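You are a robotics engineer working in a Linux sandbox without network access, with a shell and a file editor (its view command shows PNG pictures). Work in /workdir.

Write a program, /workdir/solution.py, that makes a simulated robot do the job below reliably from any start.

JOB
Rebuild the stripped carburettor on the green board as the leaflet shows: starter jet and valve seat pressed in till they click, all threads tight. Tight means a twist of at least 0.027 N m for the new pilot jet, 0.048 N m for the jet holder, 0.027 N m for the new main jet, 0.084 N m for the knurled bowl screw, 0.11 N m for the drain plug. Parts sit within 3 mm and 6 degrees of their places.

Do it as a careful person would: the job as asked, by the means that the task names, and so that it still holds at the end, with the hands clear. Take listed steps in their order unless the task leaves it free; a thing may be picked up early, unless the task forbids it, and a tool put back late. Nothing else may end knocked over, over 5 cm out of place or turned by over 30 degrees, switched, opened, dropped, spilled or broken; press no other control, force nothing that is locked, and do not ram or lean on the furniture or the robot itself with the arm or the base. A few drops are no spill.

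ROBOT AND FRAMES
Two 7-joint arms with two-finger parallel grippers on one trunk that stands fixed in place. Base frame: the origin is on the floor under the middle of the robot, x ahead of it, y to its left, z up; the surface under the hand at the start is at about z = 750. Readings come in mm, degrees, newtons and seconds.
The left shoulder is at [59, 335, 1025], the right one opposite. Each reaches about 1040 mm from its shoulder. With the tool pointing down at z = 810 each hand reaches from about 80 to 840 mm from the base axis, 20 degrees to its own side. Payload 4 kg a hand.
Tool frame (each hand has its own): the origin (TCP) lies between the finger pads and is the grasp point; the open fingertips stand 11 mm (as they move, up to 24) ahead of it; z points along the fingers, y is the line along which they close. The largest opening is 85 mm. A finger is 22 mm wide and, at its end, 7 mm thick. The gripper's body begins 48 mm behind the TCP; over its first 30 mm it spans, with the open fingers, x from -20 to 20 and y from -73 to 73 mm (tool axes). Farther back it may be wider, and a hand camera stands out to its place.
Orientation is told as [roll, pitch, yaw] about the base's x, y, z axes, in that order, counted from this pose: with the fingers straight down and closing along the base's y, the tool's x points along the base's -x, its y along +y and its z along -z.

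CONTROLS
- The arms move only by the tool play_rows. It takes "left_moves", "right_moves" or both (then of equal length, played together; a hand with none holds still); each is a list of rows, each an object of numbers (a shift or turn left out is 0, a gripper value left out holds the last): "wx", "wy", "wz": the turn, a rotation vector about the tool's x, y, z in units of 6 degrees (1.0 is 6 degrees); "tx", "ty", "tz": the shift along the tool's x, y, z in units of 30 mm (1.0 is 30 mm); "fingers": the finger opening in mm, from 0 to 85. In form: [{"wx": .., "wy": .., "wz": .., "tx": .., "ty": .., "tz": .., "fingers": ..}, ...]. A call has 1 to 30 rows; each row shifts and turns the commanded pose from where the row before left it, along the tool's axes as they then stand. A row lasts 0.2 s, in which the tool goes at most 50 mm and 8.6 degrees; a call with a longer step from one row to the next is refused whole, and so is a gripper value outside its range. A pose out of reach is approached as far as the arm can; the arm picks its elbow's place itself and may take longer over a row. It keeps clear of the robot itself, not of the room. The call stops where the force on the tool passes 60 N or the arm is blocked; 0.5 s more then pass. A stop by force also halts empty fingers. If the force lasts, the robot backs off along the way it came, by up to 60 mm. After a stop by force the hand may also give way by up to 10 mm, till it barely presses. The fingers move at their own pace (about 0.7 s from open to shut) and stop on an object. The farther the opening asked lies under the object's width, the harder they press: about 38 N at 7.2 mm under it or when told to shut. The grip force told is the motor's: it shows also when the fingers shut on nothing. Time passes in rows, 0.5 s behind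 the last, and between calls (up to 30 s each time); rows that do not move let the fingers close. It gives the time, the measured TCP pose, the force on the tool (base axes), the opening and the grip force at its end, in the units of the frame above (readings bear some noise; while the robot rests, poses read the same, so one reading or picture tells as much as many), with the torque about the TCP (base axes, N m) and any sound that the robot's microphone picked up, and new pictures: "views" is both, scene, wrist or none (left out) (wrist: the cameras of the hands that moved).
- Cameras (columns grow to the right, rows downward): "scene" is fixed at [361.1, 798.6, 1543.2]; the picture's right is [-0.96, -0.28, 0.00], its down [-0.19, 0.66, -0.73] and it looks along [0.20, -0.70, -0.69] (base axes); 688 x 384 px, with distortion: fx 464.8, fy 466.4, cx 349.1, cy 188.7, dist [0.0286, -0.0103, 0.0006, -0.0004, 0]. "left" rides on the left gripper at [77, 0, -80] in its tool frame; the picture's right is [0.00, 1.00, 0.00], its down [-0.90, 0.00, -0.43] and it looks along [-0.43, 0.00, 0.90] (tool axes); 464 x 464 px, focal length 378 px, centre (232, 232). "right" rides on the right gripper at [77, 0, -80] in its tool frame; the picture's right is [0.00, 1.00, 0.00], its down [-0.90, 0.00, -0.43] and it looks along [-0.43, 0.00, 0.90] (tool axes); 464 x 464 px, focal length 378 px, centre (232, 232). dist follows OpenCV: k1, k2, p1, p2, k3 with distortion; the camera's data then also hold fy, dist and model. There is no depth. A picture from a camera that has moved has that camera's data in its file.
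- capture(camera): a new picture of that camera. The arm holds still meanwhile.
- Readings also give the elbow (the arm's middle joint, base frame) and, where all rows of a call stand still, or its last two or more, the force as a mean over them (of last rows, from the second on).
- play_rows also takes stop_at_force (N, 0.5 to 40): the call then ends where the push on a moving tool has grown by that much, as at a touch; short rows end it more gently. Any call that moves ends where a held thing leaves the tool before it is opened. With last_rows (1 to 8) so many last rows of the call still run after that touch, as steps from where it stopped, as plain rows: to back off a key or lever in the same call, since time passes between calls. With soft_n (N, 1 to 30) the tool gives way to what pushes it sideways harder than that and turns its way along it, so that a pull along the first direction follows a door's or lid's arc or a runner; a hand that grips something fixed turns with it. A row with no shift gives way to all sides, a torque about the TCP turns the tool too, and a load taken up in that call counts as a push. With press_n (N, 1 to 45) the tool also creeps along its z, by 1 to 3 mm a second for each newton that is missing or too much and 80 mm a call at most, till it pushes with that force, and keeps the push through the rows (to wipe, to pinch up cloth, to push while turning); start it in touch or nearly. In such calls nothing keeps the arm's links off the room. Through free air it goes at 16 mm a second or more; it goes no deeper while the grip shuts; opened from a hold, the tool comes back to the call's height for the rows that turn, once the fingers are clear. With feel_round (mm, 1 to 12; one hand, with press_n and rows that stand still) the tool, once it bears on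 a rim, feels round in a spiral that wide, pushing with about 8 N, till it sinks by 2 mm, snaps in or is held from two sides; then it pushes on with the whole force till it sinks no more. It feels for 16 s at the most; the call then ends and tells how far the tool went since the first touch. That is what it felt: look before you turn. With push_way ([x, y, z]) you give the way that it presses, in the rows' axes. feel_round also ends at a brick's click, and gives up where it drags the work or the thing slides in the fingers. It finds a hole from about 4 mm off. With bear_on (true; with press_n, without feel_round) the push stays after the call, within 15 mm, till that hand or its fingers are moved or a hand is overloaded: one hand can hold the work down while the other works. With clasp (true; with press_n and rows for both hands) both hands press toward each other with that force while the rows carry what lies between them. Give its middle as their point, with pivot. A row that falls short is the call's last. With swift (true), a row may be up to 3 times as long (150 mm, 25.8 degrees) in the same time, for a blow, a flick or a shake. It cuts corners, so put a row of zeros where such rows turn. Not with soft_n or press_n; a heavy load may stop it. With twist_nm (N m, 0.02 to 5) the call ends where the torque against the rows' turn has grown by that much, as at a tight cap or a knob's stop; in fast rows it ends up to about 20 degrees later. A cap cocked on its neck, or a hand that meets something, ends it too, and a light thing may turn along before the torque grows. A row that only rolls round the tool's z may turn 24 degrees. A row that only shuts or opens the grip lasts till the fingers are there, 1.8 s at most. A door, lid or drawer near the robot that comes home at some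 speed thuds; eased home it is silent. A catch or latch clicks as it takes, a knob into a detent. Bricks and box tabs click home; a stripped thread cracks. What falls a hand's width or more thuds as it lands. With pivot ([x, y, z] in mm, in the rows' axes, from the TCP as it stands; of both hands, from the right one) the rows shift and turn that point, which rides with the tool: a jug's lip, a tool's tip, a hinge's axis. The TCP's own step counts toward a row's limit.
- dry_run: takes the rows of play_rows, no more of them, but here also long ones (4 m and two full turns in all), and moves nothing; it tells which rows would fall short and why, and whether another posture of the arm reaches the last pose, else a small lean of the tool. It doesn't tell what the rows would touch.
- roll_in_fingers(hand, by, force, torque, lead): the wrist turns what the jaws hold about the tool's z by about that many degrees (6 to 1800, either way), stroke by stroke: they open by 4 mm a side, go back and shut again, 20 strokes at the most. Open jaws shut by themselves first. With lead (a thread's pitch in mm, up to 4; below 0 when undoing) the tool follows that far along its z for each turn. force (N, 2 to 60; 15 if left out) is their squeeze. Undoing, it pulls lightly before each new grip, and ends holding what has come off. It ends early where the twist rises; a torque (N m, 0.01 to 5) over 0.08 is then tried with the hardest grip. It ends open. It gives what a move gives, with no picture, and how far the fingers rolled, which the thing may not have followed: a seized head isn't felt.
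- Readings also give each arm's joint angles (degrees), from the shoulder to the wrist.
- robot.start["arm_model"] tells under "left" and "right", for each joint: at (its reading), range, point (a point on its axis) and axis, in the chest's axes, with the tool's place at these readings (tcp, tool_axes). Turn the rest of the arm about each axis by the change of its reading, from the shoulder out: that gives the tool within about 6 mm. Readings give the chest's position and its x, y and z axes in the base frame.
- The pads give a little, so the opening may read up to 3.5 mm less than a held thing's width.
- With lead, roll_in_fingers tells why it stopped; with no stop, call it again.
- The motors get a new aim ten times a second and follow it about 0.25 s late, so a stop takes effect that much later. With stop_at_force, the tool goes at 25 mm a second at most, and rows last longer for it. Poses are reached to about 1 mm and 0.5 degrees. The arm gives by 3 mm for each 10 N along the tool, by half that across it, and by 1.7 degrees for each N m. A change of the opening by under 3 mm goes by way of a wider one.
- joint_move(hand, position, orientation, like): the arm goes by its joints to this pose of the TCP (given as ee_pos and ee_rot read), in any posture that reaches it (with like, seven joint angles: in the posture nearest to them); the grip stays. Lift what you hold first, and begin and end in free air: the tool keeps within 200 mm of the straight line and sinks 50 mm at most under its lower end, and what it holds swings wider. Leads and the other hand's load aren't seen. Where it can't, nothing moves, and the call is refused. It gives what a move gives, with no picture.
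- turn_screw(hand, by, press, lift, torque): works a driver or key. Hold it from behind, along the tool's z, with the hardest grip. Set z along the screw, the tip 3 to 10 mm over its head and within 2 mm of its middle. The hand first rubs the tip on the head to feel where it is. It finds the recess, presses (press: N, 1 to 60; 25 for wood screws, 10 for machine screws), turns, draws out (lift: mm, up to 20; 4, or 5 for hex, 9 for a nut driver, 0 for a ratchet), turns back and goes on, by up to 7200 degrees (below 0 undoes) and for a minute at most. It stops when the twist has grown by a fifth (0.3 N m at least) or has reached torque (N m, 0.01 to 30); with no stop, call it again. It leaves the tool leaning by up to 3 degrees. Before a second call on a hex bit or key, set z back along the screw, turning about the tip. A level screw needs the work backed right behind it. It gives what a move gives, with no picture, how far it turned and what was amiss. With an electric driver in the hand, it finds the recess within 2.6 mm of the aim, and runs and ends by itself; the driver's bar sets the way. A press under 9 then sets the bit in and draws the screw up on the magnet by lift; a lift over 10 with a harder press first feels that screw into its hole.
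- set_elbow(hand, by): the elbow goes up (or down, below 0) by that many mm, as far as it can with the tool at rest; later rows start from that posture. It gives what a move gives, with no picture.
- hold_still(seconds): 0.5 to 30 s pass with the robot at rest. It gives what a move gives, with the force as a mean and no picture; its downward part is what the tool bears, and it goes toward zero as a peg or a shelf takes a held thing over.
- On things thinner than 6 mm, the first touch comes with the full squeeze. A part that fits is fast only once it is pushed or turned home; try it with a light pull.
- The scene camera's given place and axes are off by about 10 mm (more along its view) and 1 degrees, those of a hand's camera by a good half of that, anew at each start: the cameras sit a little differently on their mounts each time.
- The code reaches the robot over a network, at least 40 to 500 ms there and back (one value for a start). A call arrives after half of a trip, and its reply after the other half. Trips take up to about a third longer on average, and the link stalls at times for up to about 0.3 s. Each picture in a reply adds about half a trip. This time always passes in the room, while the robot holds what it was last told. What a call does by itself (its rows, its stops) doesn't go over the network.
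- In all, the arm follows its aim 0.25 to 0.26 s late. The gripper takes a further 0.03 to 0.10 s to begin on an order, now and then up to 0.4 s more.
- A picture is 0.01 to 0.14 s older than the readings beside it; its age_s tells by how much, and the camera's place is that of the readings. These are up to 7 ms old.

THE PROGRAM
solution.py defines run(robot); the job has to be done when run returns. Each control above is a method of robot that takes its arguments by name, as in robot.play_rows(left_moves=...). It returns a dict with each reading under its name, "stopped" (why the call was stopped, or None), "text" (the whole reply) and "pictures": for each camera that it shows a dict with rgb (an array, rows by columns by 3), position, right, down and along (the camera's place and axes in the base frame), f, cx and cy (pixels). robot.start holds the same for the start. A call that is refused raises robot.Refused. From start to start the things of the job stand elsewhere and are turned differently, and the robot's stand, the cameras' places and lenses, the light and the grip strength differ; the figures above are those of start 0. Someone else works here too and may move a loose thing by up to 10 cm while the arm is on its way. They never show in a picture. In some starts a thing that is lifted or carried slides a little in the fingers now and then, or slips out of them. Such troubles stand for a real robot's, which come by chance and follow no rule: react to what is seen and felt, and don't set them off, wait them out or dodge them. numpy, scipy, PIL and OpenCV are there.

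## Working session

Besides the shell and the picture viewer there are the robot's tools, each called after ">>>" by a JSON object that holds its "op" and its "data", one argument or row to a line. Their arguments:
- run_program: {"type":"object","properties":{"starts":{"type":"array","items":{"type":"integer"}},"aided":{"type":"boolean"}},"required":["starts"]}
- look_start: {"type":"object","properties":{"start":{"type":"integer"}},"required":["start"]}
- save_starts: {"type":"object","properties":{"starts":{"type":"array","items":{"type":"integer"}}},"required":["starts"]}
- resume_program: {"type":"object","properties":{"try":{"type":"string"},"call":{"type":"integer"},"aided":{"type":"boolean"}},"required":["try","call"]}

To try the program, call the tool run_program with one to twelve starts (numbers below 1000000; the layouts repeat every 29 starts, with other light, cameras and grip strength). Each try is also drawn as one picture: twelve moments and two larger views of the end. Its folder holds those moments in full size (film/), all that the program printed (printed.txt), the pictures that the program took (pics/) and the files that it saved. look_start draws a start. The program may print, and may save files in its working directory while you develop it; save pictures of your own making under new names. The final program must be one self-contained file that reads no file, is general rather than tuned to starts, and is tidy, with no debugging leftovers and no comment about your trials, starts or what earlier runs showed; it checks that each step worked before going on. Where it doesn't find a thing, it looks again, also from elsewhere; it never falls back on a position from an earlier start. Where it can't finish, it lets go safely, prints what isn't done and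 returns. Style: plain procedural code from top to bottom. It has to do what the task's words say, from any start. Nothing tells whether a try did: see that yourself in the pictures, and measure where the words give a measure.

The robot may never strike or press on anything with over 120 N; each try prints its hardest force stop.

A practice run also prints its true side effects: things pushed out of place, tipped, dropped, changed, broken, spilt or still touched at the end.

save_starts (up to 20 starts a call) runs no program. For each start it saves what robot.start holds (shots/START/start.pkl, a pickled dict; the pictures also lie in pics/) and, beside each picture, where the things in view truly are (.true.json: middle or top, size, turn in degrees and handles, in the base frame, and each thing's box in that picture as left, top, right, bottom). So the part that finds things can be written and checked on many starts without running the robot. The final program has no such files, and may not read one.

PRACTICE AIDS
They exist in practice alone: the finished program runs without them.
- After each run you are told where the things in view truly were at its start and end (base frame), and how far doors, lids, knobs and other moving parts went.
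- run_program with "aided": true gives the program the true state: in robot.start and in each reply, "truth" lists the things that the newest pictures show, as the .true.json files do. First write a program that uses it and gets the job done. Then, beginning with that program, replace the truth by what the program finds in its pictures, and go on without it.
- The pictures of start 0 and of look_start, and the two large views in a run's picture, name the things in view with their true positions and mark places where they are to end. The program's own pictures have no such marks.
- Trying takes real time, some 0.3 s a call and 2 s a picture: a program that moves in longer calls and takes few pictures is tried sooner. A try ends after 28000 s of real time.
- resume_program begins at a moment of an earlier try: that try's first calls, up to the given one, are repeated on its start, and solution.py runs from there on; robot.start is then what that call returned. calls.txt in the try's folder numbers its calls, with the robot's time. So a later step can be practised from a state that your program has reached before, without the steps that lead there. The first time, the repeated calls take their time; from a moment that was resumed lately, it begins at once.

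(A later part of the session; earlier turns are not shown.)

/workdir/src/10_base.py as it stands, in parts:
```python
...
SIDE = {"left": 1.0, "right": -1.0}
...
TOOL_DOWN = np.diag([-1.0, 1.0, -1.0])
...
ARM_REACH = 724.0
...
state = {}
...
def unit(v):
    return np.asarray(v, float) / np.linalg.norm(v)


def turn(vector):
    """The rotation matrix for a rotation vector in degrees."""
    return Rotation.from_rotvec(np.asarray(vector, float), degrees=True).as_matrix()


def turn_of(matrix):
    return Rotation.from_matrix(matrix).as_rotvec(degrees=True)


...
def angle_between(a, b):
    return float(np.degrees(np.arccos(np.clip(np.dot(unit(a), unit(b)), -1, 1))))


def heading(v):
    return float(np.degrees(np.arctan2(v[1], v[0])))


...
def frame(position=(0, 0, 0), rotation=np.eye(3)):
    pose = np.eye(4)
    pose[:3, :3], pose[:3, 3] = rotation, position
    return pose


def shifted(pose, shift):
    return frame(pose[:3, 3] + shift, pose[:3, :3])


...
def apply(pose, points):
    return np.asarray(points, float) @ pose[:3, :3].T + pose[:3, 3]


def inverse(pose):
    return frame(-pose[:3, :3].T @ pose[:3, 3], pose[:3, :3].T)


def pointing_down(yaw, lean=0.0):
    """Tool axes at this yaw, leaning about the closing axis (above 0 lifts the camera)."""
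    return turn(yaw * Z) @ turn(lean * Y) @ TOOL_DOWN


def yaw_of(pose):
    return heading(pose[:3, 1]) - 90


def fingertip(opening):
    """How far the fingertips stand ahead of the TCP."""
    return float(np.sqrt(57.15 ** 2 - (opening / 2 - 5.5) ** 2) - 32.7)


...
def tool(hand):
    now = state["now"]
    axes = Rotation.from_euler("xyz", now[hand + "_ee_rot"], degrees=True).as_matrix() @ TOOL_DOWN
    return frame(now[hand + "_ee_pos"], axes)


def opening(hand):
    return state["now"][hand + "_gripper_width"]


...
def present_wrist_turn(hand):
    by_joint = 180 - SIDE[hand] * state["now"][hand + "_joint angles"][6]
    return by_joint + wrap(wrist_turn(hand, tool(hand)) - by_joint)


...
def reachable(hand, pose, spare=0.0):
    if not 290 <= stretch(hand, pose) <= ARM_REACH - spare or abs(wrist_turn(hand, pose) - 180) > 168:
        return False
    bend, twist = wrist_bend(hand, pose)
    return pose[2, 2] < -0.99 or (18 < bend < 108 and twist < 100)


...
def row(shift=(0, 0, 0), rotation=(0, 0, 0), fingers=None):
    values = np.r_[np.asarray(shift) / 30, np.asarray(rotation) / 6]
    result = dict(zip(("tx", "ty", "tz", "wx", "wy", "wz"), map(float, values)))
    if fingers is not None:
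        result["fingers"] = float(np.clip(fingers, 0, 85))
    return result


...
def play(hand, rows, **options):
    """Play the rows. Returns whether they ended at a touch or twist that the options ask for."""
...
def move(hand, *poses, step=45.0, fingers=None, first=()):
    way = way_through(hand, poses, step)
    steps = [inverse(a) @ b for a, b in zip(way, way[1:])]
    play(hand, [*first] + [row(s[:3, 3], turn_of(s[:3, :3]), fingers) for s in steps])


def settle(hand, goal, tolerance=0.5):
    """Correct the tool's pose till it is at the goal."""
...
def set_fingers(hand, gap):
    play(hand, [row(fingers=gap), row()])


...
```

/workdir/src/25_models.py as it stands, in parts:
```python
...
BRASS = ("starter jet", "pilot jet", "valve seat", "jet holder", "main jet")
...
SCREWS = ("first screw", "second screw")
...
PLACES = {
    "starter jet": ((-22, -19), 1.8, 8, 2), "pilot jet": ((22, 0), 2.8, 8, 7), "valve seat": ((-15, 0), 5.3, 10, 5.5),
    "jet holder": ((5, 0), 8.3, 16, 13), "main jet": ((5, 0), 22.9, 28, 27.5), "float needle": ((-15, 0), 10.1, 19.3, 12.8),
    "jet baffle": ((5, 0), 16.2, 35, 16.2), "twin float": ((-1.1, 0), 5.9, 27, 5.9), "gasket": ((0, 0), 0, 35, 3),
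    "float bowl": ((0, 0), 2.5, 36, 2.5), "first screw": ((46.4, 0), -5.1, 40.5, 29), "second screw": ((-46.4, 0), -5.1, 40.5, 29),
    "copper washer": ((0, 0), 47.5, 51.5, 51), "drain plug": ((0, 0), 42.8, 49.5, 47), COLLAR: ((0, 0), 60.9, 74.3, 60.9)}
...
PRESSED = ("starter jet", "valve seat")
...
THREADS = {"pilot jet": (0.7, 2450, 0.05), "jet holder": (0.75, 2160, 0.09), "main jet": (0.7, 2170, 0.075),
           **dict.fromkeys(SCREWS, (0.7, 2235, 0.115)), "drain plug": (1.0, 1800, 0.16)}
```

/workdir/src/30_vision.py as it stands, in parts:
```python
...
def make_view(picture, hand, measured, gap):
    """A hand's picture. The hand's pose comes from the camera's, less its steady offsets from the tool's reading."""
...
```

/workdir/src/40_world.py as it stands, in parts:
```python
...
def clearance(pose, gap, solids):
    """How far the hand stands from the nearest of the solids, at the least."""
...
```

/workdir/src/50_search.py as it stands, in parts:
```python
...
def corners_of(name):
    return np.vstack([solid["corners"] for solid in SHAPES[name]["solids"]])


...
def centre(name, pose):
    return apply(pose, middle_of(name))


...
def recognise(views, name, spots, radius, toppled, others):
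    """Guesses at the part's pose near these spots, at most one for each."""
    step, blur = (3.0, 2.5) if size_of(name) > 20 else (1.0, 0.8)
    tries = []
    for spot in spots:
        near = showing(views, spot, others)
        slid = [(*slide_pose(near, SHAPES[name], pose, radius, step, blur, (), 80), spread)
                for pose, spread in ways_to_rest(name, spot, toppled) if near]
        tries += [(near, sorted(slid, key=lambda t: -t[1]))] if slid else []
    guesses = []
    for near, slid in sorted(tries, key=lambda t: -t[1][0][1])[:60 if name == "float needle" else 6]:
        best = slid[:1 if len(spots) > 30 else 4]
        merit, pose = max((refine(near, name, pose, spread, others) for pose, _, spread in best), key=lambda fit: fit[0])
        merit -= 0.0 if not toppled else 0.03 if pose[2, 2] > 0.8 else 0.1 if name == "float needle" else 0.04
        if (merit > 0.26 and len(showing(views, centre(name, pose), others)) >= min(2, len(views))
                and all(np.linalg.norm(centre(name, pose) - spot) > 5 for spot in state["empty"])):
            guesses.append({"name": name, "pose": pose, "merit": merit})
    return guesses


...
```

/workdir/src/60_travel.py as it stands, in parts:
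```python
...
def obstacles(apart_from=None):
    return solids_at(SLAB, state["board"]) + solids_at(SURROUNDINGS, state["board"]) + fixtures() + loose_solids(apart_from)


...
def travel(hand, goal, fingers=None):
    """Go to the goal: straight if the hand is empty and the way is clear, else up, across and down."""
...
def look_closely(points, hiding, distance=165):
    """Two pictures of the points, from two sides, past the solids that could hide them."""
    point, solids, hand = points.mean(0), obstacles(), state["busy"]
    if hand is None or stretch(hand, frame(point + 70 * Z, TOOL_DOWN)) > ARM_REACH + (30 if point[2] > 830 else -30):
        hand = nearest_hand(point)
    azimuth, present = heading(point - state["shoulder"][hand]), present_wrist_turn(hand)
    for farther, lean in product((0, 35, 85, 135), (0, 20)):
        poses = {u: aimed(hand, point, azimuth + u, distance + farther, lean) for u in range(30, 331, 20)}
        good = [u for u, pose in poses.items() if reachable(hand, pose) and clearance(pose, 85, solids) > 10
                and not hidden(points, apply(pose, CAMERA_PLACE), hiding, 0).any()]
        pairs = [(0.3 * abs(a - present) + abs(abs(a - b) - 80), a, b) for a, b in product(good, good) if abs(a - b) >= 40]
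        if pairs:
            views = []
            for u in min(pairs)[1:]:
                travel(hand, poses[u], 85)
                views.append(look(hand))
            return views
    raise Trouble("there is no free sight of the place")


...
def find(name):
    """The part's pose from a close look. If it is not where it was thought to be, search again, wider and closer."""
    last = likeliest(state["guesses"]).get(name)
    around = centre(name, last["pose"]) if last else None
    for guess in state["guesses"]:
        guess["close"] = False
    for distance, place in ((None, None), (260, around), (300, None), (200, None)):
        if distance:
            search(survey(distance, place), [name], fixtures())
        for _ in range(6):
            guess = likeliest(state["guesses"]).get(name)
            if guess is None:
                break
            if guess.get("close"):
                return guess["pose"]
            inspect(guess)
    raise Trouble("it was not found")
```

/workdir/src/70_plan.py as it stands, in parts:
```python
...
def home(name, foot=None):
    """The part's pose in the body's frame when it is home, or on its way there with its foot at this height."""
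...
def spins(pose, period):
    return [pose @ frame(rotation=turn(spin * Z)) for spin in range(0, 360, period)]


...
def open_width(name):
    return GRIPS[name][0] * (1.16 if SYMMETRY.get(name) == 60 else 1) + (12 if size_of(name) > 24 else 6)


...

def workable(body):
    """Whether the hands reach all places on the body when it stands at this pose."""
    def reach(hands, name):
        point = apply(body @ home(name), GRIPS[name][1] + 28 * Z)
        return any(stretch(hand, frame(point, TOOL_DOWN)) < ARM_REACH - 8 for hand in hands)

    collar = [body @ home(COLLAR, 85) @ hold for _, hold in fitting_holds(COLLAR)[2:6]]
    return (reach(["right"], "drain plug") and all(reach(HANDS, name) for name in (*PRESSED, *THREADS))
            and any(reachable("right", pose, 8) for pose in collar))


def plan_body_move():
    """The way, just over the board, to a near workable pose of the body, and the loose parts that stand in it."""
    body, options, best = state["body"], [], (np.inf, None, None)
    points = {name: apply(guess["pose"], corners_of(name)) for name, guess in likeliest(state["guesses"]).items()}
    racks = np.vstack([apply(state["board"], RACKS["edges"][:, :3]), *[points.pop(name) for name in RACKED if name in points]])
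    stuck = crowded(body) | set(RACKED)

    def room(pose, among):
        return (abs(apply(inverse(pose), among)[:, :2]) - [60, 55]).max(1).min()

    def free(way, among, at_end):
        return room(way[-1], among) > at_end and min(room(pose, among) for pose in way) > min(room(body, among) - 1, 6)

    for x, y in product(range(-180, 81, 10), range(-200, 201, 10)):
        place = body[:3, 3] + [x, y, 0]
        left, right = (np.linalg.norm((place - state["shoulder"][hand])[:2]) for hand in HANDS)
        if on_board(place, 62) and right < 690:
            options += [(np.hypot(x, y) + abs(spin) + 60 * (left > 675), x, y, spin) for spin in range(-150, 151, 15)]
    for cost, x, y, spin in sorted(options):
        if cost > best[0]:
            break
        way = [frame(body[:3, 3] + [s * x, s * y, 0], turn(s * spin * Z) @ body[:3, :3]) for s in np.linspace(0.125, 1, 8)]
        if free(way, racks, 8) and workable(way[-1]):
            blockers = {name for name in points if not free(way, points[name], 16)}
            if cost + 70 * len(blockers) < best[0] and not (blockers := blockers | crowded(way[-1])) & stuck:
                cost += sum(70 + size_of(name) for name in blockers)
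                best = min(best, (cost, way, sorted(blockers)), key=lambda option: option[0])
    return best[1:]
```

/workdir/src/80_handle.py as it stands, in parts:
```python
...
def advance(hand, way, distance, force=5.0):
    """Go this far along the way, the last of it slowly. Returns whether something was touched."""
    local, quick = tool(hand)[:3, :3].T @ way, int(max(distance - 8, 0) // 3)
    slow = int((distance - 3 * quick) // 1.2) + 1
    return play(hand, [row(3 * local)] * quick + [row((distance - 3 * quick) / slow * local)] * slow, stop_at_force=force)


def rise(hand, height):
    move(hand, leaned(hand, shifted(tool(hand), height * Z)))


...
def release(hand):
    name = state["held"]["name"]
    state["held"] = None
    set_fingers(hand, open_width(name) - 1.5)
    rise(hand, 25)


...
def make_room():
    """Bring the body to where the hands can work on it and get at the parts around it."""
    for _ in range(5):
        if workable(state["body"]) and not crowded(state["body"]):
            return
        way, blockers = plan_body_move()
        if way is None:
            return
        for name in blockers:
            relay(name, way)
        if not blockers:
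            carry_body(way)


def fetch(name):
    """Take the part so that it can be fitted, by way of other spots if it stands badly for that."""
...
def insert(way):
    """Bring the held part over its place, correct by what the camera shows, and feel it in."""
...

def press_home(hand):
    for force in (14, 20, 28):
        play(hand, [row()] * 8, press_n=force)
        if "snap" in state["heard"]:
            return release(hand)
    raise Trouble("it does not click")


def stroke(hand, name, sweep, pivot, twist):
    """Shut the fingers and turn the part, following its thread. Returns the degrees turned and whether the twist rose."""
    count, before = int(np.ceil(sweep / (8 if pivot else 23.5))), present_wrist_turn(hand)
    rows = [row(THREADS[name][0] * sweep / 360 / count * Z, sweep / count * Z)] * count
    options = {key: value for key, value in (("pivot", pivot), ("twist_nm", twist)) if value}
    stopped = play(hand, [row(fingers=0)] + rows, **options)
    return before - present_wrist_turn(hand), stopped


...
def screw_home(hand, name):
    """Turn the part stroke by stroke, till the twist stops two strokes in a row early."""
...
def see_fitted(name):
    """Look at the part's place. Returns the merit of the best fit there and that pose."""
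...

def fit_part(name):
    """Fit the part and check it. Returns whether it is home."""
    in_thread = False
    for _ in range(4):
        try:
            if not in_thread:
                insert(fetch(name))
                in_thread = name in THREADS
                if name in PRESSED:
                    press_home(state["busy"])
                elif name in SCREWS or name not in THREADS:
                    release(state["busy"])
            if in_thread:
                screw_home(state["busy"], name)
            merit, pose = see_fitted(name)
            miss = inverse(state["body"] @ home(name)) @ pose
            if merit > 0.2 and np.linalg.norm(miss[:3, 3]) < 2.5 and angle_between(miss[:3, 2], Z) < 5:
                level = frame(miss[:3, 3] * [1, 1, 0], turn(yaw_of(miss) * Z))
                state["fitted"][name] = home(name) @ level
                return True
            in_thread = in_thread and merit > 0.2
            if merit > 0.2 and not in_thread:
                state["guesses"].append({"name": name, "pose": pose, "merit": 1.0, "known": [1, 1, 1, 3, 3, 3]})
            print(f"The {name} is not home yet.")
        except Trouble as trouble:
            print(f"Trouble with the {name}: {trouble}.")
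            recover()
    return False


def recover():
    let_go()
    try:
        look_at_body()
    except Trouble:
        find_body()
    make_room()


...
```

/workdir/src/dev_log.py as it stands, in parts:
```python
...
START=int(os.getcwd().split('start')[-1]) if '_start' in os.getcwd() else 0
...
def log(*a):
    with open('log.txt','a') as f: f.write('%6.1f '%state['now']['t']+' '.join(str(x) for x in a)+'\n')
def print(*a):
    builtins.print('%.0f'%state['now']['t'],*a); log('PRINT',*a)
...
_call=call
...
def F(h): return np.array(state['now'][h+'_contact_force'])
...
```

```bash
cd /workdir; python3 - <<'E'
import re
def sub(f,a,b):
    s=open(f).read(); assert s.count(a)==1,(f,a,s.count(a)); open(f,'w').write(s.replace(a,b))
sub('src/60_travel.py','''    azimuth, present = heading(point - state["shoulder"][hand]), present_wrist_turn(hand)
''','''    azimuth, present = heading(point - state["shoulder"][hand]), present_wrist_turn(hand)
    hiding = [solid for solid in hiding if (np.c_[points, -np.ones(len(points))] @ solid["planes"].T).max(1).min() > 0.5]
''')
sub('src/60_travel.py','''around = centre(name, last["pose"]) if last else None''','''around = centre(name, last["pose"]) if last and last["merit"] > 0.45 else None''')
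sub('src/70_plan.py','''def workable(body):''','''def workable(body, spare):''')
sub('src/70_plan.py','''< ARM_REACH - 8 for hand''','''< ARM_REACH - spare for hand''')
sub('src/70_plan.py','''reachable("right", pose, 8)''','''reachable("right", pose, spare)''')
sub('src/70_plan.py','''and workable(way[-1]):''','''and workable(way[-1], 10):''')
sub('src/80_handle.py','''if workable(state["body"]) and''','''if workable(state["body"], 4) and''')
sub('src/50_search.py','''merit -= 0.0 if not toppled else 0.03 if pose[2, 2] > 0.8 else 0.1 if name == "float needle" else 0.04''',
 '''merit -= 0.0 if not toppled else 0.03 if pose[2, 2] > 0.8 else 0.04 if name in BRASS else 0.1''')
s=open('src/80_handle.py').read()
a=s.index('def fit_part'); b=s.index('def recover')
s=s[:a]+'''def fit_part(name):
    """Fit the part and check it. Returns whether it is home."""
    there = False
    for _ in range(5):
        try:
            if not there:
                insert(fetch(name))
                there = True
                if name in SCREWS or name not in THREADS:
                    release(state["busy"])
            if name in PRESSED:
                press_home(name)
            if name in THREADS:
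                screw_home(state["busy"], name)
            merit, pose = see_fitted(name)
            miss = inverse(state["body"] @ home(name)) @ pose
            if merit > 0.2 and np.linalg.norm(miss[:3, 3]) < 2.5 and angle_between(miss[:3, 2], Z) < 5:
                level = frame(miss[:3, 3] * [1, 1, 0], turn(yaw_of(miss) * Z))
                state["fitted"][name] = home(name) @ level
                return True
            there = merit > 0.2 and (name in THREADS or name in PRESSED)
            if merit > 0.2 and not there:
                state["guesses"].append({"name": name, "pose": pose, "merit": 1.0, "known": [1, 1, 1, 3, 3, 3]})
            print(f"The {name} is not home yet.")
        except Trouble as trouble:
            print(f"Trouble with the {name}: {trouble}.")
            recover()
    return False


'''+s[b:]
a=s.index('def press_home'); b=s.index('def stroke')
s=s[:a]+'''def press_home(name):
    """Press on the part's top with the shut fingertips."""
    hand = state["busy"]
    top = apply(state["body"] @ home(name), corners_of(name)[:, 2].max() * Z)
    solids = obstacles()
    poses = [spun for side in (0, 3, 5, 6.5) for spun in spins(frame(top), 15)
             for spun in [spun @ frame((side, 0, fingertip(0)), TOOL_DOWN)]
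             if reachable(hand, spun, 2) and clearance(spun, 0, solids) > 1.2]
    pose = poses[0]
    travel(hand, shifted(pose, 20 * Z), 0)
    settle(hand, shifted(pose, 8 * Z), 0.8)
    advance(hand, -Z, 10)
    play(hand, [row()] * 8, press_n=15)
    rise(hand, 25)


'''+s[b:]
open('src/80_handle.py','w').write(s)
E
cat > src/dev_x2.py <<'E'

MODE={290:'snapA',291:'snapB',296:'snapA',302:'snapB'}.get(START,'late')
def cam_tool(h):
    p=_call('capture',camera=h)['pictures'][h]; return make_view(p,h,tool(h),opening(h))['tool']
def arm_test(h):
    np.set_printoptions(precision=2)
    g=frame([520,-200*(h=='right')+200*(h=='left'),980],pointing_down(40*SIDE[h])); travel(h,g)
    def e(): return (inverse(g)@tool(h))[:3,3]
    out=[e()]
    for i in range(3): play(h,[row()]); out.append(e())
    log('zero rows',np.array(out).tolist().__repr__()[:0],np.array(out).T)
    for ax in range(3):
        out=[]
        for s in [.4]*6+[-.4]*8:
            play(h,[row(s*np.eye(3)[ax])]); out.append(e())
        log('steps',ax,np.array(out).T)
    for mode in ('one','slow','still','guard'):
        out=[]
        for i in range(5):
            move(h,shifted(g,[7*np.cos(i*2),7*np.sin(i*2),15]))
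            d=inverse(tool(h))@g
            if mode=='one': move(h,g)
            if mode=='slow': move(h,g,step=3)
            if mode=='still': play(h,[row(d[:3,3],turn_of(d[:3,:3]))]+[row()]*5)
            if mode=='guard': play(h,[row(d[:3,3]/5,turn_of(d[:3,:3])/5)]*5,stop_at_force=8)
            out.append(e())
        log(mode,np.array(out).T)
    np.set_printoptions(precision=1)
def steps(h,way,n,tag,limit=14):
    out=[]; p0=tool(h)[:3,3]
    for i in range(n):
        state['heard']=''; r=_call('play_rows',**{h+'_moves':[row(tool(h)[:3,:3].T@way),row(),row()]})
        out.append('%.1f:%.0f%s'%((tool(h)[:3,3]-p0)@unit(way),F(h)@unit(way),'['+state['heard']+']' if state['heard'] else ''))
        if abs(F(h)@unit(way))>limit: break
    log('   ',tag,' '.join(out),'F',F(h))
def snap_test(name):
    way=fetch(name); h=way['hand']; insert(way); g=tool(h)
    if MODE=='snapB': play(h,[row()]*8,press_n=14); log('pressed',F(h))
    def regrip():
        set_fingers(h,open_width(name)-1.5); settle(h,g,.7); set_fingers(h,0); log('regrip',F(h))
    regrip(); state['held']=None
    steps(h,.7*Z,12,'pull'); steps(h,-.7*Z,18,'push')
    regrip(); steps(h,.7*Z,4,'pull',4); regrip()
    side=tool(h)[:3,1]
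    steps(h,.6*side,5,'side',12); steps(h,-.6*side,9,'side back',12)
    regrip(); steps(h,.7*Z,6,'pull',4)
    regrip(); set_fingers(h,open_width(name)-1.5); rise(h,25)
    log('top press'); press_home(name); log('  after',F(h))
    travel(h,shifted(g,25*Z),open_width(name)-1.5); move(h,shifted(g,6*Z)); regrip(); steps(h,.7*Z,6,'pull',4)
    regrip(); set_fingers(h,open_width(name)-1.5); rise(h,25); see_fitted(name); state['fitted'][name]=home(name)
_fp=fit_part
def fit_part(name):
    if MODE=='late':
        return _fp(name) if list(PLACES).index(name)>=7 else True
    if name=='starter jet' and START in (290,291): arm_test('left' if START==290 else 'right')
    if name in PRESSED: snap_test(name)
    return True
E
./mk dev_log dev_x2; export OMP_NUM_THREADS=1 OPENBLAS_NUM_THREADS=1; cat /tmp/p.py; cat /tmp/q.py
```

```text
exec(open('/workdir/tools/data.py').read())
import pickle
def setup(l):
    V,S,T=calibrated(l); G,Bp=pickle.load(open(f'/tmp/F{l}.pkl','rb'))
    state['body']=Bp; state['guesses']=[]
    for n in SIGHTING:
        t=T[n]; c=np.array(t['centre'],float)
        R=sorted([g for g in G if g['name']==n and np.linalg.norm(centre(n,g['pose'])-c)<5],key=lambda g:-g['merit'])
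        if R and t['tilt']>3: p=R[0]['pose']
        elif R and R[0]['pose'][2,2]>.99: p=R[0]['pose']
        else: p=resting(n,np.eye(3),c,762 if t['foot_top_z'][0]>756 else 750)
        state['guesses'].append(dict(name=n,pose=p,merit=1))
    for n,p in RACKED.items(): state['guesses'].append(dict(name=n,pose=state['board']@p,merit=1))
    return T
if __name__=='__main__':
  for l in eval(sys.argv[1]):
    T=setup(l); out=[]; t0=time.time()
    for n in PLACES:
        g=likeliest(state['guesses']).get(n)
        p=plan_fitting(n,g['pose']) if g else None
        out.append('%s:%s'%(n.replace('float ','').replace('jet ','')[:3],'%s%.1f'%(p['hand'][0],p['cost']) if p else '-----'))
        state['guesses']=[x for x in state['guesses'] if x['name']!=n]; state['fitted'][n]=home(n)
    print(l,' '.join(out),'%.0fs'%(time.time()-t0),flush=True)
exec(open('/tmp/p.py').read().split("if __name__")[0])
def do(n,g,r):
    g['pose']=r['target']
    if -.9<g['pose'][2,2]<-.3: g['pose']=resting(n,turn(heading(g['pose'][:3,2])*Z)@turn(90*Y),g['pose'][:3,3],762)
    else: g['pose']=resting(n,g['pose'][:3,:3],centre(n,g['pose']),grounded(centre(n,g['pose']))[2])
    return '[%s%.0f %.0f>%.0f]'%(r['hand'][0].upper(),r['cost'],angle_between(r['pick'][:3,2],-Z),angle_between((r['target']@inverse(r['grip']))[:3,2],-Z))
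for l in eval(sys.argv[1]):
    T=setup(l); out=[]; t0=time.time()
    if not workable(state['body']) or crowded(state['body']):
        way,bl=plan_body_move()
        if way is None: out.append('NO-BODY-MOVE')
        else:
            for n in bl:
                g=likeliest(state['guesses'])[n]; r=plan_relay(n,g['pose'],way); out.append('clear '+n+(do(n,g,r) if r else 'FAILED'))
            g=way[-1]
            out.append('move %s %.0f (%.0fs)'%(g[:2,3]-state['body'][:2,3],wrap(yaw_of(g)-yaw_of(state['body'])),time.time()-t0)); state['body']=g
    for n in PLACES:
        g=likeliest(state['guesses']).get(n); s=''
        for k in range(4):
            p=plan_fitting(n,g['pose'])
            if p: break
            r=plan_relay(n,g['pose'])
            if not r: break
            s+=do(n,g,r)
        if s or not p or p['cost']>7: out.append('%s:%s%s'%(n.replace('float ','').replace('jet ','')[:3],s,'%s%.1f'%(p['hand'][0],p['cost']) if p else '-----'))
        state['guesses']=[x for x in state['guesses'] if x['name']!=n]; state['fitted'][n]=home(n)
    print(l,' '.join(out),'%.0fs'%(time.time()-t0),flush=True)
```

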